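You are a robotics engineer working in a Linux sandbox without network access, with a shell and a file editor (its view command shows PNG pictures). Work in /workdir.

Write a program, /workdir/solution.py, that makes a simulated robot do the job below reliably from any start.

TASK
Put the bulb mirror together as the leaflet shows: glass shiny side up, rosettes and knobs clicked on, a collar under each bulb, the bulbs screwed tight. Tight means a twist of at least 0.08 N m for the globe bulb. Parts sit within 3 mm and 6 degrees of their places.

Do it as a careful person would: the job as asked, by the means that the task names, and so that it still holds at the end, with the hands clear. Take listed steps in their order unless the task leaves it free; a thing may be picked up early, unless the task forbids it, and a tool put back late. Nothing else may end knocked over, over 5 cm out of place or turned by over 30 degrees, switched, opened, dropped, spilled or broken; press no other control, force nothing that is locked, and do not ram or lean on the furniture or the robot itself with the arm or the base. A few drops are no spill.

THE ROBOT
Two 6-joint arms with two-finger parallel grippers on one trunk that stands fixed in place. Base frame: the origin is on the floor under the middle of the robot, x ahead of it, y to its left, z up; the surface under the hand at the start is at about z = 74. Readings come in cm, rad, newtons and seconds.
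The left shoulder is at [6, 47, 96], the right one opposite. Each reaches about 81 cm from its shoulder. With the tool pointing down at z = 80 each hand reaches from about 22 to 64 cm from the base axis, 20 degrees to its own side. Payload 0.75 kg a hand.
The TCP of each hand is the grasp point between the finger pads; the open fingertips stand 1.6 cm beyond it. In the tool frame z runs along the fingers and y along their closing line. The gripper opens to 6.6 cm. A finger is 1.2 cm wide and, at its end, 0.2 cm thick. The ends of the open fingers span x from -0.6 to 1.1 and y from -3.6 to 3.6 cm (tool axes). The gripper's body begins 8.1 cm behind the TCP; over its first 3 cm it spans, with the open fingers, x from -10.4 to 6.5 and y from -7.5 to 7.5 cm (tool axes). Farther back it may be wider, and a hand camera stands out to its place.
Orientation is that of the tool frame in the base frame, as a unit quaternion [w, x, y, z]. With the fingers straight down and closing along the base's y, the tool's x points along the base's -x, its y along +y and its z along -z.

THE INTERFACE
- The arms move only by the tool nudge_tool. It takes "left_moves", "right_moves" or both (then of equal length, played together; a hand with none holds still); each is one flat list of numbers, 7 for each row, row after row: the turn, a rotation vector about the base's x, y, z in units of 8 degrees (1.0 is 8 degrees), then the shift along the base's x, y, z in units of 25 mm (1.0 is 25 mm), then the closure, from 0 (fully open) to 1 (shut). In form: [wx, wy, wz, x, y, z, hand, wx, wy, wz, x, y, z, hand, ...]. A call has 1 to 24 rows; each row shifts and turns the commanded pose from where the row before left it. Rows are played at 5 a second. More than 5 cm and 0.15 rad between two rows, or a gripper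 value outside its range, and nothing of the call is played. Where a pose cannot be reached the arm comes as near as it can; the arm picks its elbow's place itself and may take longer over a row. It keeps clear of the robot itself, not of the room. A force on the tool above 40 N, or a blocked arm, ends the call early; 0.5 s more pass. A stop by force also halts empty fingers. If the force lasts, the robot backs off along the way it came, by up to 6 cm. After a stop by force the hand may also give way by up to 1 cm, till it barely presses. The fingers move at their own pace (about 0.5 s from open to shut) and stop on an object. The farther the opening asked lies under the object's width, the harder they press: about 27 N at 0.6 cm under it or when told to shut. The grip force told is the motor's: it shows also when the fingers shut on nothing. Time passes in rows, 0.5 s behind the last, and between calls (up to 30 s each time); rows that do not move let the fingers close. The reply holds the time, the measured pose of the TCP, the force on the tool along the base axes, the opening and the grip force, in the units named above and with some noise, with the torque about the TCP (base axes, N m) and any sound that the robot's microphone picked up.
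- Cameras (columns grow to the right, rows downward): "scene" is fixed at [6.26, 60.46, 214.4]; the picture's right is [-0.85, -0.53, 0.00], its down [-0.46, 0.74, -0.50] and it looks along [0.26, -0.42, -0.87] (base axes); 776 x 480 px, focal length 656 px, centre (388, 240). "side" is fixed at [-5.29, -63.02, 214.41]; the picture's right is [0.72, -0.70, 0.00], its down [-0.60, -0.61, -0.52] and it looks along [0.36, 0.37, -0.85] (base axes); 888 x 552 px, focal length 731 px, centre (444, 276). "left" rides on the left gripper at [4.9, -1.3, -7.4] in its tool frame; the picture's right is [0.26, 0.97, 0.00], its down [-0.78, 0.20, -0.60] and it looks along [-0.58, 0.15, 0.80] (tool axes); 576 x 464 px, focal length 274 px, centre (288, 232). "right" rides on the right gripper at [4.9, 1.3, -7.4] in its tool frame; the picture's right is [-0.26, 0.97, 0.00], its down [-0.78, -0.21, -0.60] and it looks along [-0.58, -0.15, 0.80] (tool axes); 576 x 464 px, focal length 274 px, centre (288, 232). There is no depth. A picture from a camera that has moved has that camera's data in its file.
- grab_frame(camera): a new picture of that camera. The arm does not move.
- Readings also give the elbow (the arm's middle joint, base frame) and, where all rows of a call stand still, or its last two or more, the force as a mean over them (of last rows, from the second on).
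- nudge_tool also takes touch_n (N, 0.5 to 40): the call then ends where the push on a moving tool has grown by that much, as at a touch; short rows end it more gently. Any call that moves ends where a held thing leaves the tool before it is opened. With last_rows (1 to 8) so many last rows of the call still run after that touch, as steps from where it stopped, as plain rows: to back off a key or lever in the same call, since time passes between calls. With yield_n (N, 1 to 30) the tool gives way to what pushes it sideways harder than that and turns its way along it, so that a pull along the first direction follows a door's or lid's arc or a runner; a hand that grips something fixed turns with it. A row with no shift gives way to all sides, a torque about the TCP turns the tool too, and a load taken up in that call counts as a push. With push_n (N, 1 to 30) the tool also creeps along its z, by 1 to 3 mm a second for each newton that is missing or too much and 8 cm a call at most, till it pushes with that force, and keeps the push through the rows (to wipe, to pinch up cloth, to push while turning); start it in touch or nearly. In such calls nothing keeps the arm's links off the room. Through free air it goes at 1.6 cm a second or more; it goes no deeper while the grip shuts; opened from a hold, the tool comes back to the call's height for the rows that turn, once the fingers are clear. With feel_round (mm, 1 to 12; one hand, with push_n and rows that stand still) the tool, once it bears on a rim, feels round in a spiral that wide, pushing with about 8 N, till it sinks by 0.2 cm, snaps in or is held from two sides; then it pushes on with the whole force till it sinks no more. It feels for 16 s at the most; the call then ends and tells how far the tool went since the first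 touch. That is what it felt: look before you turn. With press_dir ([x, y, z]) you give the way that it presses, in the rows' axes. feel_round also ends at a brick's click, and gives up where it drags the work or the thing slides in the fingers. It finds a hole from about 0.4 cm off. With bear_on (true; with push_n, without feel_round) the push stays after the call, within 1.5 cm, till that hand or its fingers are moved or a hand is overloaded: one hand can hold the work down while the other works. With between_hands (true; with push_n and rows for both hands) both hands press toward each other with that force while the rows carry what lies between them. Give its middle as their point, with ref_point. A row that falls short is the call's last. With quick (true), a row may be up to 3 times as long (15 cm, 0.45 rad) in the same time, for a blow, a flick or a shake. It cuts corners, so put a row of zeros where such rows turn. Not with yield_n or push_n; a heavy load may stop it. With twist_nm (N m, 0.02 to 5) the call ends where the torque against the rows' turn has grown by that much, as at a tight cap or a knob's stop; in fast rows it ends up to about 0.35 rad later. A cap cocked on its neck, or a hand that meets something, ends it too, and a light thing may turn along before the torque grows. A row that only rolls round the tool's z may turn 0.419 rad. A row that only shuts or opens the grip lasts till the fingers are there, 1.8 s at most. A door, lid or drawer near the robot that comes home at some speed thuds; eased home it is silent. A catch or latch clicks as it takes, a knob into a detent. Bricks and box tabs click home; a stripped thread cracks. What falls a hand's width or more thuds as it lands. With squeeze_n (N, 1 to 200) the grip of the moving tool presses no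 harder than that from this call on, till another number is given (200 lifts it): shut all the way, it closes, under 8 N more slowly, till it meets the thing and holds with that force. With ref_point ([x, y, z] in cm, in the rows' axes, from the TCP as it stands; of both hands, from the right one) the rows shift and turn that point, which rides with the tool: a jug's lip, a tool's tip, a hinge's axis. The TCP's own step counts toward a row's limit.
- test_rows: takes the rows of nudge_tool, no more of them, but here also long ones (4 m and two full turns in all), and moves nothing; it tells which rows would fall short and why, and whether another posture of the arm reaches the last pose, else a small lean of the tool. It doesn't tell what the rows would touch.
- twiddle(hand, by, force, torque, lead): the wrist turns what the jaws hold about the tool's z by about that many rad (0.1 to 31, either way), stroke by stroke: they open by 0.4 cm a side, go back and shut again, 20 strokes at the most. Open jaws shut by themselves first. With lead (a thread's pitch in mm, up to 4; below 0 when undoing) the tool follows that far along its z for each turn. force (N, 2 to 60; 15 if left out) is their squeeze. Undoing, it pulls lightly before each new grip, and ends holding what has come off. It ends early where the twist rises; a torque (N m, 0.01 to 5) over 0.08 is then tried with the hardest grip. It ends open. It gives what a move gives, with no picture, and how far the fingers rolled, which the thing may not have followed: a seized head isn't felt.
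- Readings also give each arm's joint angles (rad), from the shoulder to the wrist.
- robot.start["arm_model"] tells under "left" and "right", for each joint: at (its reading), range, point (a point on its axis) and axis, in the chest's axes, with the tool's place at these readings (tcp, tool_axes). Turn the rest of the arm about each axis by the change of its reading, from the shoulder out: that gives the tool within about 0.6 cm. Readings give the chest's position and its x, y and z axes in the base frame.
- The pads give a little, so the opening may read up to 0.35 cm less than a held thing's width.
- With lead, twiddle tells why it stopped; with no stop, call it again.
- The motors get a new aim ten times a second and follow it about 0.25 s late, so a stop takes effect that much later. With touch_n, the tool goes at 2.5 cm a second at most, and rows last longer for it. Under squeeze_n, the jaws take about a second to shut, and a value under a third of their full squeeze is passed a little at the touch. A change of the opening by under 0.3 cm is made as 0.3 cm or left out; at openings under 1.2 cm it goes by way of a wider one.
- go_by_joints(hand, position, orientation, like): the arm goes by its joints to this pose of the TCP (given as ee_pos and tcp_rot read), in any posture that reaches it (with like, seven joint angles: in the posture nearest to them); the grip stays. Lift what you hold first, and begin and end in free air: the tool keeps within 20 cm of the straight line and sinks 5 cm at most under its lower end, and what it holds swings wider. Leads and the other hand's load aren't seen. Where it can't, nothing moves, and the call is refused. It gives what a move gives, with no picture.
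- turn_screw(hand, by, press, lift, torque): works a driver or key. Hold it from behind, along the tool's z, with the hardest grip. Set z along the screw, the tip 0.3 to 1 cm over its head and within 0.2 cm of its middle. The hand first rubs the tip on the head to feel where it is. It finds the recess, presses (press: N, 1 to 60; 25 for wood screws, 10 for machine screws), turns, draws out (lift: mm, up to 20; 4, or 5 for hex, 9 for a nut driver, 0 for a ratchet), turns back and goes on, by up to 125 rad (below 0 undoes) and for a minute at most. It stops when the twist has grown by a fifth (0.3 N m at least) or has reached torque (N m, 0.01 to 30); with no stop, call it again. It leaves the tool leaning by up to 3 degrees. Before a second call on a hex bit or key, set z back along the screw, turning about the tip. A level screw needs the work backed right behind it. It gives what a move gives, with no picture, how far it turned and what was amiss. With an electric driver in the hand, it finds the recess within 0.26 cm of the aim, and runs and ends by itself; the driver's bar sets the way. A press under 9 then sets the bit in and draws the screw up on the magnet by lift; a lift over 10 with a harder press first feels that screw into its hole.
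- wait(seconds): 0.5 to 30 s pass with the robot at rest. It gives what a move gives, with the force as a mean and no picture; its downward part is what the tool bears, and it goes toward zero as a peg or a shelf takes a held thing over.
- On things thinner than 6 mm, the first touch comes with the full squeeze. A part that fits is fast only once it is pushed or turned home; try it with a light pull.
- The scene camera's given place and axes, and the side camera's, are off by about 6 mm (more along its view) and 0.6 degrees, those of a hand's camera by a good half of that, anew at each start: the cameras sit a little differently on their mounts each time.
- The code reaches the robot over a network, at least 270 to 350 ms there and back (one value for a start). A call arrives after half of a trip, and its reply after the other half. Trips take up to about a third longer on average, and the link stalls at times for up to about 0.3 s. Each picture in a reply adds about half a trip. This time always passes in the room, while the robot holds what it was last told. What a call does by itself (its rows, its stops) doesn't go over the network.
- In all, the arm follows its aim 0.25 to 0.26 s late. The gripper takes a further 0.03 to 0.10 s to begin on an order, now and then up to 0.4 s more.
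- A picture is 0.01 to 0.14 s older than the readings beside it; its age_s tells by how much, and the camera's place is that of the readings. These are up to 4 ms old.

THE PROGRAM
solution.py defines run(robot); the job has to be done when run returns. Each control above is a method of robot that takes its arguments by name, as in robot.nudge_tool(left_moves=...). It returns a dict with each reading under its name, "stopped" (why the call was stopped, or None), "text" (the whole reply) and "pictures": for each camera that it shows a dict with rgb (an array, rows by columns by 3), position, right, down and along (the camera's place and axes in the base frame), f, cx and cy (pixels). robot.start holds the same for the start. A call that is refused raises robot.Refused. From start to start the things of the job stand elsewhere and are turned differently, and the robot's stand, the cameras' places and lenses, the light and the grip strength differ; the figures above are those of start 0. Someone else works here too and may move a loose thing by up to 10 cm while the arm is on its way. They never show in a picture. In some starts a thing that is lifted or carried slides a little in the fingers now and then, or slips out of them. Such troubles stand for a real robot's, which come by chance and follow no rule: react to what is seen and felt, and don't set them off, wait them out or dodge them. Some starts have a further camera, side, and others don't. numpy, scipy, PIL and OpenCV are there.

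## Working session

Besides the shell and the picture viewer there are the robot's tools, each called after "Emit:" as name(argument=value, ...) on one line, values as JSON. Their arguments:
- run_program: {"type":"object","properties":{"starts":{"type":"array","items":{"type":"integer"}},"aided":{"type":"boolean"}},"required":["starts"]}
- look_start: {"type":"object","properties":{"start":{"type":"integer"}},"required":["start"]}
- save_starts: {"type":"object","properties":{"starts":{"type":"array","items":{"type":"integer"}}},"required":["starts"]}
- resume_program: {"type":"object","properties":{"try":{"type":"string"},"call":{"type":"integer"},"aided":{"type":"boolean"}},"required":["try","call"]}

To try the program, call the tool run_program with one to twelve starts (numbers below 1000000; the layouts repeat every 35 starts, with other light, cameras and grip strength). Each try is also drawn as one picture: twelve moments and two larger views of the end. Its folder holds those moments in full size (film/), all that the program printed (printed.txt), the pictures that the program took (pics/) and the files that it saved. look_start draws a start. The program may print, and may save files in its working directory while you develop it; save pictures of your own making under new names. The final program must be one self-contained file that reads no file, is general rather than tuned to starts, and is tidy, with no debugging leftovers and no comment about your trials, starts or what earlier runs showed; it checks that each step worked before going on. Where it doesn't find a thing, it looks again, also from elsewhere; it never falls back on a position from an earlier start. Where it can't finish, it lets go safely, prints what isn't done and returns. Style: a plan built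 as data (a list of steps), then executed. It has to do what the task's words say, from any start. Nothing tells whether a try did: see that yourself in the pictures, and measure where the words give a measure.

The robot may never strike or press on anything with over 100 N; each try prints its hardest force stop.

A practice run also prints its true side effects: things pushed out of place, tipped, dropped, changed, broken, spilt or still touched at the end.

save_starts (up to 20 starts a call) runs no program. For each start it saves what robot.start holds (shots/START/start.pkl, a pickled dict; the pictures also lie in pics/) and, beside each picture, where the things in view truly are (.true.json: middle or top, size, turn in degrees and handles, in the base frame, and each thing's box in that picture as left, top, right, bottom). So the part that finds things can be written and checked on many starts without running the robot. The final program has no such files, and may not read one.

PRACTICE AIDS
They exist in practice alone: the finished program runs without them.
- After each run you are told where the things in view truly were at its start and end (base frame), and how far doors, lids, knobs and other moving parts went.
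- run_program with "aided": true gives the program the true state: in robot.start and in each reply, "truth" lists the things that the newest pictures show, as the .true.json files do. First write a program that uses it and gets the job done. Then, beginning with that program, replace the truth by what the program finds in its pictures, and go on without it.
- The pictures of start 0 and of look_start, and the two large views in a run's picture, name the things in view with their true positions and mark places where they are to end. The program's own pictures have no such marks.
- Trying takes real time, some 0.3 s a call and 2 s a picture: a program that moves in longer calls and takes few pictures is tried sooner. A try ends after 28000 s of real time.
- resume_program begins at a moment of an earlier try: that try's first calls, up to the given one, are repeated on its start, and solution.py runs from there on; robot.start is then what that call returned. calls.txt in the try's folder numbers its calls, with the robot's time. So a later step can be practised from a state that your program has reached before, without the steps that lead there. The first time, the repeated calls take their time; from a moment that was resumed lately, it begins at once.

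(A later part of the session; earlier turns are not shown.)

```bash
cd /workdir/dev; cat src/a_base.py src/b_arm.py
```

```text
"""Assembles the bulb mirror: glass, rosettes, collars, bulbs and knobs, in the leaflet's order.

Lengths are in cm and angles in rad unless a name says otherwise. Both arms and all cameras are
calibrated against the mirror's frame, whose shape is known, and every later picture of the frame
refines that calibration.
"""
import copy
import itertools
from dataclasses import dataclass
from functools import cache, partial

import cv2
import numpy as np
from scipy.spatial.transform import Rotation

cv2.setNumThreads(1)
DEG = np.pi / 180
UP = np.array([0.0, 0.0, 1.0])


class Trouble(Exception):
    """A step did not work out; the message says how."""


# ---------------------------------------------------------------- geometry

def norm(v):
    return float(np.linalg.norm(v))


def unit(v):
    return np.asarray(v, float) / max(norm(v), 1e-9)


def rot(vector):
    return cv2.Rodrigues(np.asarray(vector, float))[0]


def rot_about(i, j, angles):
    """Rotations that turn axis i toward axis j, for one angle or an array of them."""
    R = np.zeros(np.shape(angles) + (3, 3))
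    R[..., i, i] = R[..., j, j] = np.cos(angles)
    R[..., j, i] = np.sin(angles)
    R[..., i, j], R[..., 3 - i - j, 3 - i - j] = -R[..., j, i], 1
    return R


rot_x, rot_y, rot_z = partial(rot_about, 1, 2), partial(rot_about, 2, 0), partial(rot_about, 0, 1)


def turn_of(matrix):
    return Rotation.from_matrix(matrix).as_rotvec()


def angle_between(a, b):
    return float(np.arccos(np.clip(unit(a) @ unit(b), -1, 1)))


def wrap(a):
    return (a + np.pi) % (2 * np.pi) - np.pi


def ramp(values, nought, one):
    return np.clip((values - nought) / (one - nought), 0, 1)


def heading(v):
    return float(np.arctan2(v[1], v[0]))


def level(azimuth):
    return np.array([np.cos(azimuth), np.sin(azimuth), 0.0])


def swing(start, end):
    """The smallest rotation that takes one direction to another."""
    cross = np.cross(start, end)
    return rot((unit(cross) if norm(cross) > 1e-9 else np.array([1.0, 0, 0])) * angle_between(start, end))


def tool_axes(azimuth, lean=0.0, roll=0.0):
    """Fingers pointing down, their tips swung out by lean toward azimuth, then rolled."""
    return rot_z(azimuth) @ rot_y(np.pi - lean) @ rot_z(roll)


class Pose:
    """A place p and a rotation R, or arrays of them."""

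    def __init__(self, p=(0, 0, 0), R=np.eye(3)):
        self.p, self.R = np.array(p, float), np.array(R, float)

    def __matmul__(self, other):
        return Pose(self.p + (self.R @ other.p[..., None])[..., 0], self.R @ other.R)

    def __call__(self, points):
        return np.asarray(points) @ self.R.swapaxes(-1, -2) + (self.p[..., None, :] if self.p.ndim > 1 else self.p)

    def __getitem__(self, index):
        return Pose(self.p[index], self.R[index])

    def inverse(self):
        return Pose(-self.R.T @ self.p, self.R.T)

    def shifted(self, shift):
        return Pose(self.p + shift, self.R)

    def moved(self, step):
        return Pose(self.p + step[:3], rot(step[3:]) @ self.R)

    def step_to(self, other):
        return np.concatenate([other.p - self.p, turn_of(other.R @ self.R.T)])


def pose_with(point, place, R):
    """The pose with this rotation that puts one of its own points at a place."""
    return Pose(place - R @ point, R)


def stacked(poses):
    return Pose([pose.p for pose in poses], [pose.R for pose in poses])


def ring(radius, z, centre=(0, 0), count=32):
    a = np.linspace(0, 2 * np.pi, count, endpoint=False)
    return np.column_stack([centre[0] + radius * np.cos(a), centre[1] + radius * np.sin(a), np.full(count, z)])


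def lathe(profile, centre=(0, 0), count=32):
    return np.vstack([ring(radius, z, centre, count) for radius, z in profile])


def box(xs, ys, zs):
    return np.array(list(itertools.product(xs, ys, zs)), float)


# ---------------------------------------------------------------- the kit's measures

TABLE_Z = 74.0
MAT_Z, MAT_HALF = 74.8, (15.4, 10.35)
PLATE_Z = 77.22
PLATE_HALF = (14.5, 18.0)
SOCKET_Z, SOCKET_R = 79.4, 1.22
SOCKETS = [(u, v) for u in (11.0, 2.5, -6.0) for v in (14.8, -14.8)]
SEAT_Z, WALL_Z = 78.4, 78.8
GLASS_U, GLASS_HALF, GLASS_THICK, GLASS_RACK_Z = 2.5, 9.5, 0.4, 76.6
CORNERS = [(1, 1), (1, -1), (-1, 1), (-1, -1)]
PIN_OFFSET = 10.1
PINS = [(GLASS_U + a * PIN_OFFSET, b * PIN_OFFSET) for a, b in CORNERS]
SHAFTS = [(-12.0, 4.5), (-12.0, -4.5)]

RACK_RAILS = [box((-7.6, 7.6), (y - 1, y + 1), (MAT_Z, GLASS_RACK_Z)) for y in (-4.75, 4.75)]
GLOBE_Z, GLOBE_R, THREAD_PITCH = 5.45, 2.25, .3
LYING_TILT = 71 * DEG
GLOBE_PROFILE = [(GLOBE_R * np.cos(a), GLOBE_Z + GLOBE_R * np.sin(a)) for a in np.linspace(-90, 90, 17) * DEG]


class Kind:
    """A turned part: convex pieces given as (radius, height) profiles, and the shade in which it stands out.

    The pads take it at grip_z over its base, with the fingertips no lower than tip_z.
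    """

    def __init__(self, name, shade, pieces, middle, grip_z=0.0, tip_z=0.0):
        self.name, self.shade, self.grip_z, self.tip_z = name, shade, grip_z, tip_z
        self.solids = [lathe(piece) for piece in pieces]
        self.radius, self.height = np.vstack(pieces).max(0)
        self.rim = ring(*pieces[0][1], count=48) if pieces[0] is not GLOBE_PROFILE else np.zeros((0, 3))
        self.middle = np.array([0, 0, middle])
        self.ball = self.radius if pieces[0] is GLOBE_PROFILE else (self.radius + np.hypot(self.radius, middle)) / 2


BULB = Kind("bulb", "white", [GLOBE_PROFILE, [(.77, 2.05), (1.83, 4.2)], [(.25, 0), (.61, .5), (.62, 2.05)]], GLOBE_Z)
GLOBE = Kind("globe", "white", [GLOBE_PROFILE], GLOBE_Z)
COLLAR = Kind("collar", "gold", [[(2.05, 0), (2.05, 2.2)]], 1.1, 1.35, .4)
ROSETTE = Kind("rosette", "gold", [[(1.5, 0), (1.5, .88), (1.1, 1.16), (.6, 1.34), (.1, 1.4)]], .65, .55, .15)
WHITE_KNOB = Kind("white knob", "white", [[(1.39, 0), (1.39, 1.8)]], .9, 1.1, .35)
ORANGE_KNOB = Kind("orange knob", "orange", [[(1.39, 0), (1.39, 1.8)]], .9, 1.1, .35)
STAND = Kind("stand", "brown", [[(1.38, 0), (1.38, 1.8)]], .9)


@dataclass(frozen=True)
class Slot:
    """A place on the frame for a part, whose base first touches there at the height top and is home at home."""
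    kind: Kind
    at: tuple
    top: float
    home: float

    def pose(self, frame):
        return Pose(frame((*self.at, self.home)))


ROSETTE_SLOTS = [Slot(ROSETTE, at, 79.5, WALL_Z) for at in PINS]
COLLAR_SLOTS = [Slot(COLLAR, at, SOCKET_Z, PLATE_Z) for at in SOCKETS]
BULB_SLOTS = [Slot(BULB, at, SOCKET_Z, 78.35) for at in SOCKETS]
KNOB_SLOTS = [Slot(WHITE_KNOB, SHAFTS[0], 78.3, 77.35), Slot(ORANGE_KNOB, SHAFTS[1], 78.3, 77.35)]
TIGHT_Z = 77.45


@dataclass(eq=False)
class Part:
    kind: Kind
    pose: Pose
    match: float = 0.0

    @property
    def centre(self):
        return self.pose(self.kind.middle)

    @property
    def axis(self):
        return self.pose.R[:, 2]

    @property
    def solids(self):
        return [self.pose(solid) for solid in self.kind.solids]

    def seen_from(self, pose):
        """The same part in the frame in which its own frame has this pose."""
        return Part(self.kind, pose @ self.pose, self.match)


def part_at(kind, centre, axis=UP):
    return Part(kind, Pose(centre - unit(axis) * kind.middle[2], swing(UP, axis)))

# ---------------------------------------------------------------- the arms

JOINTS = [0, 1, 3, 4, 5, 6]
ELBOW_CRANK = 0.1974
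OPENING = 6.6
SLACK = np.array([6.5, 12.0, 7.0, 3.5, 3.0, 4.0]) / 1000
GIVE_PER_NM = np.array([12.0, 4.0, 5.0, 12.0, 6.0, 20.0]) / 1000
SAG_PER_NM = np.array([0.0, 2.6, 2.7, 0.0, 4.0, 0.0]) / 1000


class Arm:
    """Kinematics and motion of one arm. Joint angles are those of a right arm; a left one is mirrored."""

    def __init__(self, robot, name):
        self.robot, self.name = robot, name
        model = robot.start["arm_model"][name]
        points = np.array(model["point"])
        self.side = 1 if name == "left" else -1
        self.mirror = np.array([-self.side, 1, 1, -self.side, 1, -self.side])
        self.shoulder = points[1] + robot.start["chest position"]
        self.upper, self.fore = norm(points[3] - points[1]), norm(points[5] - points[3])
        self.hand = norm(np.array(model["tcp"]) - points[5])
        self.limits = np.array(model["range"])[JOINTS]
        self.errors = np.zeros(21)
        self.closure = 0.0
        self.astray = False
        self.heard = ""
        self.load = None
        self.read(robot.start)
        self.command = self.joints.copy()
        self.bias = -self.sag(self.joints)

    def read(self, reply):
        quaternion = np.roll(reply[self.name + "_tcp_rot"], -1)
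        self.reading = Pose(reply[self.name + "_ee_pos"], Rotation.from_quat(quaternion).as_matrix())
        self.joints = np.array(reply[self.name + "_joint angles"])[JOINTS] * self.mirror
        for _ in range(2):
            miss = self.forward(self.joints).step_to(self.reading) / [.02, .02, .02, .001, .001, .001]
            rate = self.jacobian(self.joints) / np.array([.02, .02, .02, .001, .001, .001])[:, None]
            self.joints = self.joints + np.linalg.solve(rate.T @ rate + np.eye(6) / .003 ** 2, rate.T @ miss)
        self.width = reply[self.name + "_width"]
        self.twist = reply[self.name + "_moment"][2]

    def links(self, q):
        """Elbow, wrist, the forearm's axes and the tool's axes at these joint angles."""
        waist = rot_z(q[0])
        elbow = self.shoulder + waist @ rot_y(q[1] + ELBOW_CRANK)[:, 2] * self.upper
        forearm = waist @ rot_y(q[1] + q[2]) @ rot_z(q[3])
        return elbow, elbow + forearm[:, 2] * self.fore, forearm, forearm @ rot_y(q[4]) @ rot_z(q[5])

    def forward(self, q):
        _, wrist, _, R = self.links(q)
        return Pose(wrist + R[:, 2] * self.hand, R)

    def jacobian(self, q):
        elbow, wrist, forearm, R = self.links(q)
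        across = rot_z(q[0])[:, 1]
        axes = np.array([UP, across, across, forearm[:, 2], forearm[:, 1], R[:, 2]])
        levers = wrist + R[:, 2] * self.hand - np.array([self.shoulder, self.shoulder, elbow, wrist, wrist, wrist])
        return np.vstack([np.cross(axes, levers).T, axes.T])

    def inverse(self, pose):
        """Joint angles for a pose or an array of poses, with the wrist bent forward; nan where out of reach."""
        x, y, z = np.moveaxis(pose.p - pose.R[..., 2] * self.hand - self.shoulder, -1, 0)
        cosine = (x * x + y * y + z * z - self.upper ** 2 - self.fore ** 2) / (2 * self.upper * self.fore)
        bend, waist = np.arccos(np.where(abs(cosine) < 1, cosine, np.nan)), np.arctan2(y, x)
        pitch = np.arctan2(np.hypot(x, y), z) - np.arctan2(self.fore * np.sin(bend), self.upper + self.fore * cosine)
        M = (rot_z(waist) @ rot_y(pitch + bend)).swapaxes(-1, -2) @ pose.R
        return np.stack([waist, pitch - ELBOW_CRANK, bend + ELBOW_CRANK, np.arctan2(M[..., 1, 2], M[..., 0, 2]),
                         np.arccos(np.clip(M[..., 2, 2], -1, 1)), np.arctan2(M[..., 2, 1], -M[..., 2, 0])], -1)

    def strain(self, poses):
        """How awkward each of these poses is for the arm; infinite where it is out of the question."""
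        q = self.inverse(poses)
        rooms = np.minimum(q - self.errors[:6] - self.limits[:, 0], self.limits[:, 1] + self.errors[:6] - q)
        shares = np.array([ramp(q[..., 2] - ELBOW_CRANK, .75, .25), ramp(q[..., 4], .6, .12),
                           ramp(rooms[..., 1], .15, .02), ramp(rooms[..., 2:].min(-1), .5, .13)])
        cost = np.tensordot([4, 6, 3, 3], shares ** 2, 1) + .2 * q[..., 3] ** 2 + .08 * q[..., 5] ** 2
        return np.where(np.all(shares < 1, axis=0), cost, np.inf)

    def weight_torques(self, q):
        """What the arm's own weight puts on its joints, in N m."""
        elbow, wrist, forearm, R = self.links(q)
        out = level(q[0])
        masses = np.array([(self.shoulder + elbow) / 2, (elbow + wrist) / 2, wrist + R[:, 2] * 7])
        hand_arm = np.cross(masses[2] - wrist, -UP)
        return 0.088 * np.array([0, (masses - self.shoulder).sum(0) @ out, (masses[1:] - elbow).sum(0) @ out,
                                 hand_arm @ forearm[:, 2], hand_arm @ forearm[:, 1], 0])

    def sag(self, q):
        return -SAG_PER_NM * self.weight_torques(q)

    def joint_errors(self, q, errors):
        return errors[:6] + np.array([0, errors[6], errors[7], errors[8], errors[8], 0]) * self.weight_torques(q)

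    def base_error(self, errors):
        R = rot(errors[12:15])
        return Pose(self.shoulder + errors[9:12] - R @ self.shoulder, R)

    def true_pose(self, q, errors=None):
        """Where the tool really is when the motors read q."""
        errors = self.errors if errors is None else errors
        return self.base_error(errors) @ self.forward(q + self.joint_errors(q, errors))

    @property
    def pose(self):
        return self.true_pose(self.joints)

    def postures(self, pose):
        """All motor readings at which the tool really has this pose."""
        q = self.inverse(self.base_error(self.errors).inverse() @ pose)
        flipped = np.array([*q[:3], wrap(q[3] + np.pi), -q[4], wrap(q[5] + np.pi)])
        found = [q - self.joint_errors(q, self.errors) for q in (q, flipped) if q[2] > ELBOW_CRANK + .12]
        return [q for q in found if np.all(q > self.limits[:, 0]) and np.all(q < self.limits[:, 1])]

    def solve(self, pose, near=None):
        """The posture nearest to the given one, or else the one with the wrist bent forward; None if there is none."""
        return min(self.postures(pose), default=None,
                   key=lambda q: -q[4] if near is None else abs(q - near)[3:] @ (2, 1, .5))

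    def call(self, control, **options):
        reply = getattr(self.robot, control)(**options)
        self.read(reply)
        return reply

    def rows(self, commands):
        """The rows that take the commanded pose through these joint commands."""
        poses = [self.forward(q) for q in (self.command, *commands)]
        steps = [a.step_to(b) for a, b in zip(poses, poses[1:])]
        return np.array([[*(step[3:] / (8 * DEG)), *(step[:3] / 2.5), self.closure] for step in steps])

    def resync(self):
        """After the robot has moved the commanded pose by itself, takes it to be where the arm rests."""
        self.command = self.joints + self.sag(self.joints)
        self.bias, self.astray = np.zeros(6), True

    def commands_for(self, path):
        """Joint commands for a dense list of joint angles, allowing for sag and friction, and the slack they end with."""
        slack = self.command - self.joints - self.sag(self.joints) - self.bias
        commands, anchor = [self.command], self.joints
        for q in path:
            gone = q - anchor
            moving = abs(gone) > .0004
            slack = np.where(moving, np.sign(gone) * SLACK * np.minimum(1, .5 + abs(gone) / .004), slack)
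            anchor = np.where(moving, q, anchor)
            command = q + self.sag(q) + self.bias + slack
            command[2] = max(command[2], ELBOW_CRANK + .08)
            commands.append(np.clip(command, self.limits[:, 0] + .005, self.limits[:, 1] - .005))
        return np.array(commands), slack

    def clock(self, commands, speed):
        """How many rows have passed at each of these commands."""
        poses = [self.forward(c) for c in commands]
        steps = np.array([a.step_to(b) for a, b in zip(poses, poses[1:])])
        cost = np.max([np.linalg.norm(steps[:, :3], axis=1) / (speed / 5),
                       np.linalg.norm(steps[:, 3:], axis=1) / min(.125, speed / 60),
                       abs(np.diff(commands, axis=0)).max(1) / .25], axis=0)
        return np.concatenate([[0], np.cumsum(cost + 1e-6)])

    def learn_bias(self, before, slack):
        tension = self.command - self.joints - self.sag(self.joints) - self.bias
        moved = (abs(self.joints - before) > .004) & (abs(slack) > .9 * SLACK)
        self.bias = self.bias + np.where(moved, .7 * (tension - slack), tension - np.clip(tension, -SLACK, SLACK))

    def follow(self, path, speed=20.0, **options):
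        return follow({self: path}, speed, **options)

    def line(self, start, end, near):
        """Joint angles along the straight way between two poses, or None if the arm cannot keep to it."""
        step = start.step_to(end)
        count = int(max(norm(step[:3]) / 1.5, norm(step[3:]) / .08)) + 1
        path = []
        for share in np.arange(1, count + 1) / count:
            q = self.solve(start.moved(step * share), near)
            if q is None or abs(q - near).max() > .7:
                return None
            path.append(q)
            near = q
        return path

    def move(self, *poses, speed=20.0, **options):
        path, start = [self.joints], self.pose
        for pose in poses:
            piece = self.line(start, pose, path[-1])
            if piece is None:
                raise Trouble(f"the {self.name} arm cannot reach {np.round(pose.p)}")
            path, start = path + piece, pose
        return self.follow(path[1:], speed, **options)

    def sweep(self, q, speed=20.0, **options):
        return self.follow(blend(self.joints, q), speed, **options)

    def creep(self, point, target, speed=4.0, **options):
        """Brings a point of the tool's frame to a target nearby with the three joints that do it most finely."""
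        q, path = self.joints.copy(), []
        start = self.pose(point)
        count = int(norm(target - start) / .25) + 1
        for share in np.arange(1, count + 1) / count:
            pose, rates = self.true_pose(q), self.jacobian(q)
            rates = rates[:3] + np.cross(rates[3:].T, pose.R @ point).T
            q[:3] += np.linalg.solve(rates[:, :3], start + (target - start) * share - pose(point))
            path.append(q.copy())
        return self.follow(path, speed, **options)

    def lean_on(self, point, force):
        """Adds this much force (N) at a point of the tool's frame to what the tool presses with."""
        rates = self.jacobian(self.joints)
        rates = rates[:3] + np.cross(rates[3:].T, self.pose.R @ point).T
        change = GIVE_PER_NM * (rates.T @ force) / 100
        rows = self.rows([self.command + change * share for share in (.5, 1)])
        self.command = self.command + change
        return play({self: rows})

    def relax(self):
        """Stops pressing, without moving."""
        command = self.joints + self.sag(self.joints) + self.bias
        rows = self.rows([(self.command + command) / 2, command])
        self.command = command
        return play({self: rows})

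    def aim(self, point, target, within=.06, tries=4):
        """Creeps until a point of the tool's frame is at a target, more closely across than up and down."""
        for _ in range(tries):
            if norm((self.pose(point) - target) * (1, 1, .4)) < within:
                break
            self.creep(point, target)

    def jump(self, q):
        """Goes to these joint angles by the robot's own way through free air."""
        command = q + self.sag(q)
        pose, like = self.forward(command), np.zeros(7)
        like[JOINTS] = command * self.mirror
        self.call("go_by_joints", hand=self.name, position=pose.p.tolist(), like=like.tolist(),
                  orientation=np.roll(Rotation.from_matrix(pose.R).as_quat(), 1).tolist())
        self.command, self.bias, self.astray = command, np.zeros(6), False

    def grip(self, width, squeeze=None):
        self.closure = float(np.clip(1 - width / OPENING, 0, 1))
        options = {} if squeeze is None else {"squeeze_n": squeeze}
        return play({self: self.rows([self.command] * (1 if squeeze is None else 3))}, **options)


def blend(start, end):
    """Joint angles in even steps between two postures."""
    return list(np.linspace(start, end, int(abs(end - start).max() / .05) + 2)[1:])


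def play(rows, **options):
    """Plays rows on one arm or on both together and returns the last reply; a stop is a Trouble."""
    arms = list(rows)
    for first in range(0, len(rows[arms[0]]), 24):
        moves = {arm.name + "_moves": rows[arm][first:first + 24].ravel().tolist() for arm in arms}
        reply = arms[0].robot.nudge_tool(**moves, **options)
        for arm in arms:
            arm.read(reply)
            arm.heard += reply.get("heard", "")
            if reply["stopped"] or "out of reach" in reply["text"]:
                arm.resync()
        if reply["stopped"]:
            raise Trouble(reply["stopped"])
    return reply


def follow(paths, speed, loaded=False, **options):
    """Takes one arm, or both in step, along dense lists of joint angles."""
    plans = {arm: (*arm.commands_for(path), arm.joints) for arm, path in paths.items()}
    clocks = {arm: arm.clock(plan[0], speed) for arm, plan in plans.items()}
    needed = max(clock[-1] for clock in clocks.values())
    shares = np.ones(int(np.ceil(needed)) + (2 if needed > 2.5 else 0))
    if len(shares) > 3:
        shares[[0, -2, -1]] = .55, .7, .3
    shares = np.cumsum(shares) / shares.sum()
    rows = {arm: arm.rows(np.column_stack([np.interp(shares * clock[-1], clock, joint) for joint in plans[arm][0].T]))
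            for arm, clock in clocks.items()}
    for arm, plan in plans.items():
        arm.command = plan[0][-1]
    reply = play(rows, **options)
    for arm, (_, slack, before) in plans.items():
        if not loaded:
            arm.learn_bias(before, slack)
    return reply
```

```bash
cd /workdir/dev; cat src/c_vision.py src/d_eyes.py
```

```text
# ---------------------------------------------------------------- pictures and outlines

FINGER = np.array([(.83, 0, 1.6), (-.14, 0, 1.6), (.83, .2, 1.6), (-.14, .2, 1.6), (1.68, 2.0, -2.5),
                   (1.9, .4, -3.7), (-2.5, .67, -5.0), (-2.5, 2.0, -5.0)])
FINGER_ROOT = box((-2.6, 3.0), (.4, 3.3), (-4.0, -6.6))


def finger_solids(width):
    """Both fingers as convex solids in the tool's frame."""
    return [(shape + (0, width / 2, 0)) * (1, side, 1) for side in (1, -1) for shape in (FINGER, FINGER_ROOT)]


def disc(radius):
    reach = np.arange(-int(radius + .01), int(radius + .01) + 1)
    return (np.hypot(*np.meshgrid(reach, reach)) < radius + .3).astype(np.uint8)


class View:
    """A picture, with the pose of the camera that took it (x right, y down, z along)."""

    def __init__(self, picture):
        self.rgb = np.asarray(picture["rgb"])
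        self.height, self.width = self.rgb.shape[:2]
        self.f, self.centre = picture["f"], np.array([picture["cx"], picture["cy"]]) - .5
        axes = np.column_stack([picture["right"], picture["down"], picture["along"]])
        self.told = Pose(picture["position"], Rotation.from_matrix(axes).as_matrix())
        self.pose = self.told
        self.tool = None
        self.hidden = np.zeros((self.height, self.width), bool)
        self.colour = cv2.GaussianBlur(self.rgb.astype(np.float32), (0, 0), .7)
        self.white = self.colour.min(2)
        red, green, blue = cv2.split(self.colour)
        yellow, warm = (green - blue) / (green + blue + 12), (red - green) / (red + green + 12)
        redness = warm / np.maximum(yellow, .05)
        gleam = ramp(green, 215, 245) * ramp(yellow, .03, .07)
        self.rich = 400 * np.maximum(yellow, .5 * gleam - .1)
        self.shades = {"white": self.white * ramp(yellow, .16, .06) * ramp(warm, .16, .06),
                       "gold": 160 * np.maximum(ramp(yellow, .17, .36), gleam) * ramp(redness, .62, .42),
                       "orange": 160 * ramp(yellow, .16, .32) * ramp(redness, .33, .45),
                       "wood": 160 * ramp(yellow, .04, .1) * ramp(warm, .03, .08),
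                       "brown": 160 * ramp(warm, .06, .18) * ramp(redness, .45, .65)}

    def project(self, points, pose=None):
        """Pixels and depths of points."""
        pose = pose or self.pose
        local = (np.asarray(points) - pose.p) @ pose.R
        return local[..., :2] / np.maximum(local[..., 2:], .3) * self.f + self.centre, local[..., 2]

    def ray(self, pixel):
        return unit(self.pose.R @ np.append((np.asarray(pixel) - self.centre) / self.f, 1))

    def on_level(self, pixel, z):
        ray = self.ray(pixel)
        return self.pose.p + ray * (z - self.pose.p[2]) / min(ray[2], -1e-3)

    def paint(self, canvas, points, value=1, pose=None):
        pixels, depth = self.project(points, pose)
        if depth.max() > 1:
            hull = cv2.convexHull(np.clip(pixels, -4000, 4000).astype(np.float32))
            cv2.fillConvexPoly(canvas, (hull * 8).round().astype(np.int32), value, shift=3)

    def mask(self, solids, margin):
        """The pixels that these solids cover."""
        canvas = np.zeros((self.height, self.width), np.uint8)
        for solid in solids:
            self.paint(canvas, solid)
        return cv2.dilate(canvas, disc(margin)) > 0

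    def hide(self, solids, margin=4):
        """Marks what these solids cover as not to be used."""
        self.hidden = self.hidden | self.mask(solids, margin)

    def without(self, solids, margin=3):
        """The same picture, less what these solids cover."""
        view = copy.copy(self)
        view.hide(solids, margin)
        return view

    def usable(self, pixels, border=3):
        inside = np.all((pixels > border) & (pixels < np.array([self.width, self.height]) - 1 - border), axis=-1)
        at = np.where(inside[..., None], pixels, 0).round().astype(int)
        return inside & ~self.hidden[at[..., 1], at[..., 0]]

    def sample(self, image, pixels):
        shape = pixels.shape[:-1]
        flat = (pixels if pixels.ndim == 3 else pixels.reshape(1, -1, 2)).astype(np.float32)
        values = cv2.remap(image, flat[..., 0], flat[..., 1], cv2.INTER_LINEAR, borderMode=cv2.BORDER_REPLICATE)
        return values.reshape(shape + image.shape[2:])

    def from_above(self, image, z, xs, ys):
        """The picture spread over a level grid: rows follow xs and columns ys."""
        grid = np.stack([*np.meshgrid(xs, ys, indexing="ij"), np.full((len(xs), len(ys)), z)], -1)
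        pixels, depth = self.project(grid)
        return self.sample(image, pixels), self.usable(pixels) & (depth > 1)


def outline(view, camera, solids, holes=(), step=3.0):
    """Points along the outline of a union of convex solids and of holes: place, pixel and normal to the dark side."""
    hulls = []
    for index, solid in enumerate([*solids, *holes]):
        pixels, depth = view.project(solid, camera)
        if depth.min() > 2 and np.all(pixels.max(0) > 0) and np.all(pixels.min(0) < (view.width, view.height)):
            order = cv2.convexHull(pixels.astype(np.float32), returnPoints=False)[:, 0]
            corners = pixels[order]
            sides = np.roll(corners, -1, 0) - corners
            lengths = np.linalg.norm(sides, axis=1) + 1e-6
            normals = np.column_stack([sides[:, 1], -sides[:, 0]]) / lengths[:, None]
            hulls.append((index >= len(solids), solid[order], depth[order], corners, lengths, normals))
    found = [np.zeros((0, 7))]
    for hull in hulls:
        is_hole, points, depth, corners, lengths, normals = hull
        marks = np.concatenate([[0], np.cumsum(lengths)])
        along = np.arange(min(step, marks[-1]) / 2, marks[-1], min(step, marks[-1] / 12))
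        i = np.searchsorted(marks, along) - 1
        j, share = (i + 1) % len(points), (along - marks[i]) / lengths[i]
        pixels = corners[i] + (corners[j] - corners[i]) * share[:, None]
        share = share * depth[i] / (share * depth[i] + (1 - share) * depth[j])
        keep = view.usable(pixels)
        for other in hulls:
            near = np.all(other[3].min(0) < corners.max(0) + 2) and np.all(other[3].max(0) > corners.min(0) - 2)
            if near and other is not hull and not is_hole and not other[0]:
                keep &= ((pixels + 2 * normals[i]) @ other[5].T - (other[3] * other[5]).sum(1)).max(1) > 0
        found.append(np.column_stack([points[i] + (points[j] - points[i]) * share[:, None], pixels,
                                      normals[i] * (-1 if is_hole else 1)])[keep])
    found = np.vstack(found)
    return found[:, :3], found[:, 3:5], found[:, 5:]


def find_edges(view, image, pixels, normals, reach, cap=None):
    """How far along each normal the image falls most steeply, and by how much; cap limits it above its outer end."""
    steps = np.arange(-reach - 1.5, reach + 1.51, .5)
    profile = view.sample(image, pixels[:, None] + normals[:, None] * steps[:, None])
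    if cap:
        profile = np.minimum(profile, profile[:, -1:] + cap)
    fall, steps = profile[:, :-4] - profile[:, 4:], steps[2:-2]
    if fall.ndim == 3:
        fall = np.linalg.norm(fall, axis=2)
    best = (fall * np.exp(-.5 * (steps / reach) ** 2)).argmax(1).clip(1, len(steps) - 2)
    a, b, c = (fall[np.arange(len(best)), best + k] for k in (-1, 0, 1))
    return steps[best] + .5 * np.clip((a - c) / (2 * (a - 2 * b + c) - 1e-6), -1, 1), b


def pixel_rates(view, camera, points, normals):
    """How far each pixel moves along its normal when its point moves, per cm along the base axes."""
    local = (points - camera.p) @ camera.R
    rates = np.column_stack([normals, -(normals * local[:, :2]).sum(1) / local[:, 2]]) * view.f / local[:, 2:]
    return rates @ camera.R.T


@dataclass
class Fit:
    step: np.ndarray
    information: np.ndarray
    share: float
    count: int


def fit_pose(edges, spread, reaches, step=None, contrast=12.0, pixels_per_reach=1.0):
    """Finds the step (shift and turn) that brings a model onto the edges in pictures.

    edges(step, reach) gives, for points on the model's outline, their rates of moving with the step,
    how far off the edge lies and its strength. spread is the covariance of the step beforehand.
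    """
    step = np.zeros(len(spread)) if step is None else step
    prior = np.linalg.inv(spread)
    for reach in reaches:
        rates, offsets, strength = edges(step, reach)
        strong = strength > contrast
        if strong.sum() < 8:
            return Fit(step, np.zeros_like(prior), 0.0, 0)
        rates, offsets, change, scale = rates[strong], offsets[strong], np.zeros(len(step)), max(.45, reach * pixels_per_reach / 5)
        for width in (3 * scale, 2 * scale, scale, scale, scale):
            weights = 1 / (1 + ((offsets - rates @ change) / width) ** 2) / (1.5 * scale) ** 2
            information = rates.T @ (rates * weights[:, None])
            change = np.linalg.solve(information + prior, rates.T @ (weights * offsets) - prior @ step)
        step = step + change
    good = int((abs(offsets - rates @ change) < 1.0).sum())
    return Fit(step, information, good / len(strength), good)


def camera_edges(view, image, camera, model):
    """The edges function for moving a camera; model(camera) gives the outline that it should see."""
    def edges(step, reach):
        moved = camera.moved(step)
        points, pixels, normals = model(moved)
        if not len(points):
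            return np.zeros((0, 6)), np.zeros(0), np.zeros(0)
        rates = -pixel_rates(view, moved, points, normals)
        return np.hstack([rates, np.cross(points - moved.p, rates)]), *find_edges(view, image, pixels, normals, reach)
    return edges


def frame_solids():
    """The frame's white sockets, their holes and its seats, in the frame's own axes."""
    sockets = [lathe([(SOCKET_R, PLATE_Z), (SOCKET_R, SOCKET_Z)], at) for at in SOCKETS]
    holes = [ring(.7, SOCKET_Z - .14, at) for at in SOCKETS]
    whole, wall = (7.3, 10.52), (9.64, 10.52)
    blocks = [box(whole, whole, (PLATE_Z, SEAT_Z)), box(wall, whole, (SEAT_Z, WALL_Z)), box(whole, wall, (SEAT_Z, WALL_Z))]
    seats = [[block * (a, b, 1) + (GLASS_U, 0, 0) for block in blocks] for a, b in CORNERS]
    return sockets, holes, seats


SOCKET_SOLIDS, SOCKET_HOLES, SEAT_SOLIDS = frame_solids()
FRAME_MARKS = [[socket] for socket in SOCKET_SOLIDS] + SEAT_SOLIDS


def band_pass(image, fine, coarse):
    return cv2.GaussianBlur(image, (0, 0), fine) - cv2.GaussianBlur(image, (0, 0), coarse)


def find_frame(view):
    """The likeliest x, y and turn of the frame in a picture, best first, by its pattern of sockets and seats."""
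    cell = .3
    xs, ys = np.arange(10, 90, cell), np.arange(-55, 55, cell)
    top, seen = view.from_above(view.white, SEAT_Z, xs, ys)
    spots = cv2.morphologyEx(top, cv2.MORPH_TOPHAT, disc(2.7 / cell))
    spots = (ramp(spots, 15, 70) * seen).astype(np.float32)
    us, vs = np.arange(-16, 16, cell), np.arange(-20, 20, cell)
    grid = np.stack(np.meshgrid(us, vs, indexing="ij"), -1)
    found = []
    for turn in np.arange(-20, 21, 2) * DEG:
        local = grid @ rot_z(turn)[:2, :2]
        u, v = local[..., 0], abs(local[..., 1])
        marks = (abs(abs(u - GLASS_U) - 8.9) < 1.7) & (abs(v - 8.9) < 1.7)
        for at in SOCKETS[::2]:
            marks |= np.hypot(u - at[0], v - at[1]) < 1.4
        plate = (abs(u) < PLATE_HALF[0] - 1) & (v < PLATE_HALF[1] - 1)
        pattern = cv2.GaussianBlur(((marks - .2) * plate).astype(np.float32), (0, 0), 1.5)
        scores = cv2.matchTemplate(spots, pattern, cv2.TM_CCORR)
        peaks = np.argwhere(scores >= cv2.dilate(scores, np.ones((25, 25))))
        found += [(scores[i, j], np.array([xs[i] - us[0], ys[j] - vs[0], turn])) for i, j in peaks]
    places = []
    for _, place in sorted(found, key=lambda entry: -entry[0]):
        if len(places) < 3 and all(norm(place[:2] - other[:2]) > 4 for other in places):
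            places.append(place)
    return places


def catch_frame(view, camera, spread, reach):
    """A first step for a camera (in the frame's axes) whose pose is only roughly known."""
    shades = band_pass(view.white, 1.5, 7) * ~view.hidden
    margin = int(reach) + 40
    shades = np.pad(shades, margin)
    points, choices = [], []
    for solids in FRAME_MARKS:
        point = np.vstack(solids).mean(0)
        pixel, depth = view.project(point, camera)
        if depth < 5 or not view.usable(pixel):
            continue
        canvas = np.zeros((view.height, view.width), np.float32)
        for solid in solids:
            view.paint(canvas, solid, 1.0, camera)
        x, y = pixel.round().astype(int) + margin
        half = int(min(38, 4 * view.f / depth))
        pattern = band_pass(np.pad(canvas, margin)[y - half:y + half + 1, x - half:x + half + 1], 1.5, 7)
        span = half + int(reach)
        scores = cv2.matchTemplate(shades[y - span:y + span + 1, x - span:x + span + 1], pattern, cv2.TM_CCOEFF_NORMED)
        peaks = np.argwhere((scores >= cv2.dilate(scores, np.ones((9, 9)))) & (scores > .4))
        peaks = sorted(peaks, key=lambda at: -scores[tuple(at)])[:6]
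        if peaks:
            points.append(point)
            choices.append(pixel + np.array(peaks)[:, ::-1] - int(reach))
    if len(points) < 3:
        return None
    points, prior = np.array(points), np.linalg.inv(spread)

    def solve(pairs, step):
        at, wanted = points[[i for i, _ in pairs]], np.array([pixel for _, pixel in pairs])
        for _ in range(2):
            moved = camera.moved(step)
            both, normals = np.repeat(at, 2, 0), np.tile(np.eye(2), (len(at), 1))
            rates = -pixel_rates(view, moved, both, normals)
            rates = np.hstack([rates, np.cross(both - moved.p, rates)]) / 1.5
            miss = (wanted - view.project(at, moved)[0]).ravel() / 1.5
            step = step + np.linalg.solve(rates.T @ rates + prior, rates.T @ miss - prior @ step)
        return step

    def agreeing(step, within):
        pixels = view.project(points, camera.moved(step))[0]
        nearest = [options[np.linalg.norm(options - pixel, axis=1).argmin()] for options, pixel in zip(choices, pixels)]
        return [(i, nearest[i]) for i in range(len(points)) if norm(nearest[i] - pixels[i]) < within]

    best = (0.0, None)
    for i, j in itertools.combinations(range(len(points)), 2):
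        if norm(points[i] - points[j]) < 15:
            continue
        for a, b in itertools.product(choices[i][:2], choices[j][:2]):
            step = solve([(i, a), (j, b)], np.zeros(6))
            for within in (9, 5):
                pairs = agreeing(step, within)
                step = solve(pairs, step) if pairs else step
            score = len(agreeing(step, 3.5)) - .05 * step @ prior @ step
            if score > best[0]:
                best = (score, step)
    return best[1] if best[0] > 2.4 else None


def finger_outline(view, camera, width):
    """The straight edges of the two fingers, in the tool's frame."""
    points, normals = [], []
    for side in (1, -1):
        corners = (FINGER + (0, width / 2, 0)) * (1, side, 1)
        for a, b, count in ((1, 6, 30), (0, 1, 8), (4, 2, 20)):
            along = corners[a] + (corners[b] - corners[a]) * np.linspace(.15, .85, count)[:, None]
            ends = view.project(along[[0, -1]], camera)[0]
            way = unit(ends[1] - ends[0]) * side
            points.append(along)
            normals.append(np.tile([way[1], -way[0]], (count, 1)))
    points = np.vstack(points)
    return points, view.project(points, camera)[0], np.vstack(normals)


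# ---------------------------------------------------------------- calibration

ARM_SPREAD = np.array([*np.array([1, 1, 1, 3, 2, 3]) * DEG, *np.array([.06, .12, .4]) * DEG,
                       .3, .3, .3, *[.4 * DEG] * 3, .35, .35, .5, *[.4 * DEG] * 3])
PICTURE_SPREAD = np.diag(np.array([.025, .025, .025, .001, .001, .001]) ** 2)


class Eyes:
    """Takes pictures and keeps a Kalman estimate of the frame's place and of both arms' errors."""

    def __init__(self, robot, arms):
        self.robot, self.arms = robot, arms
        self.state = np.zeros(45)
        self.spread = np.diag(np.concatenate([[2.0, 2.0, 2 * DEG], ARM_SPREAD, ARM_SPREAD]) ** 2)
        self.slots = {"left": slice(3, 24), "right": slice(24, 45)}
        self.mounts = {name: arm.reading.inverse() @ View(robot.start["pictures"][name]).told
                       for name, arm in arms.items()}

    @property
    def frame(self):
        return self.frame_at(self.state)

    @staticmethod
    def frame_at(state):
        return Pose((state[0], state[1], 0), rot_z(state[2]))

    def mount(self, name, state=None):
        return self.mounts[name].moved((self.state if state is None else state)[self.slots[name]][15:])

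    def doubt_frame(self, shift):
        self.spread[:3, :3] += np.diag([shift, shift, shift / 15]) ** 2

    def rates(self, predict, indices):
        pose = predict(self.state)
        rates = np.zeros((6, len(self.state)))
        for i in indices:
            state = self.state.copy()
            state[i] += 1e-4
            rates[:, i] = pose.step_to(predict(state)) / 1e-4
        return rates

    def update(self, predict, indices, seen, noise):
        """Takes in that predict(state) was seen at a pose, with this covariance."""
        before = self.state
        for _ in range(2):
            rates = self.rates(predict, indices)
            gain = self.spread @ rates.T @ np.linalg.inv(rates @ self.spread @ rates.T + noise)
            self.state = before + gain @ (predict(self.state).step_to(seen) + rates @ (self.state - before))
        self.spread = self.spread - gain @ rates @ self.spread
        self.spread = (self.spread + self.spread.T) / 2
        for name, arm in self.arms.items():
            arm.errors = self.state[self.slots[name]]

    def measured(self, fit, start, spread):
        """The pose and covariance that the edges alone give, with the prior taken out again."""
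        information = fit.information + np.linalg.inv(spread) * 1e-3
        noise = np.linalg.inv(information)
        return start.moved(fit.step + noise @ np.linalg.solve(spread, fit.step) * .999), noise

    def calibrate_mount(self, arm, views):
        """Finds how the camera sits on the hand from the fingers' edges; views are (view, opening) pairs."""
        indices = range(self.slots[arm.name].start + 15, self.slots[arm.name].stop)
        start, spread = self.mount(arm.name), self.spread[np.ix_(indices, indices)]

        def edges_of(step, reach):
            parts = [camera_edges(view, view.colour.max(2), start,
                                  lambda camera: finger_outline(view, camera, width))(step, reach)
                     for view, width in views]
            return [np.concatenate(column) for column in zip(*parts)]

        fits = [fit_pose(edges_of, spread, (14, 10, 6, 4, 3, 2, 2), np.array([x, y, 0, 0, 0, 0]), 15)
                for x in (0, -.45, .45) for y in (0, -.45, .45)]
        fit = max(fits, key=lambda f: f.share)
        if fit.share > .6:
            seen, noise = self.measured(fit, start, spread)
            self.update(lambda state: self.mount(arm.name, state), indices, seen,
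                        noise + np.diag([.03, .02, .04, .002, .002, .002]) ** 2)
        return fit.share > .6

    def grab(self, camera):
        return View(self.robot.grab_frame(camera=camera)["pictures"][camera])

    def look(self, arm, landmarks=None):
        """A picture of a hand's camera, posed in the true world, and corrected by the marks that landmarks(view) gives."""
        view = self.grab(arm.name)
        name, slot, q = arm.name, self.slots[arm.name], arm.joints.copy()
        drift = arm.forward(q).inverse() @ view.told @ self.mounts[name].inverse()

        def predict(state):
            return self.frame_at(state).inverse() @ arm.true_pose(q, state[slot]) @ drift @ self.mount(name, state)

        def place(camera):
            view.pose = self.frame @ camera
            view.tool = view.pose @ self.mount(name).inverse()

        place(predict(self.state))
        view.hide([view.tool(solid) for solid in finger_solids(arm.width)])
        camera = landmarks and self.register(*landmarks(view), predict, [0, 1, 2, *range(slot.start, slot.stop)])
        if camera:
            place(camera)
        view.registered = bool(camera)
        return view

    def register(self, view, solids, holes, predict, indices):
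        """Fits a picture to the frame's marks and learns from it; gives the camera's pose in the frame's axes, or None."""
        start, rates = predict(self.state), self.rates(predict, indices)
        spread = rates @ self.spread @ rates.T + PICTURE_SPREAD
        edges = camera_edges(view, view.shades["white"], start, lambda camera: outline(view, camera, solids, holes))
        slopes = edges(np.zeros(6), 2)[0]
        if len(slopes) < 40:
            return None
        doubt = np.sqrt(np.einsum("ij,jk,ik->i", slopes, spread, slopes)).mean()
        step = np.zeros(6) if doubt < 4 else catch_frame(view, start, spread, np.clip(4 * doubt, 15, 70))
        if step is None:
            return None
        fit = fit_pose(edges, spread, (6, 4, 3, 2, 2), step)
        if fit.share < .62 or fit.count < 30:
            return None
        seen, noise = self.measured(fit, start, spread)
        self.update(predict, indices, seen, noise + PICTURE_SPREAD)
        return start.moved(fit.step)
```

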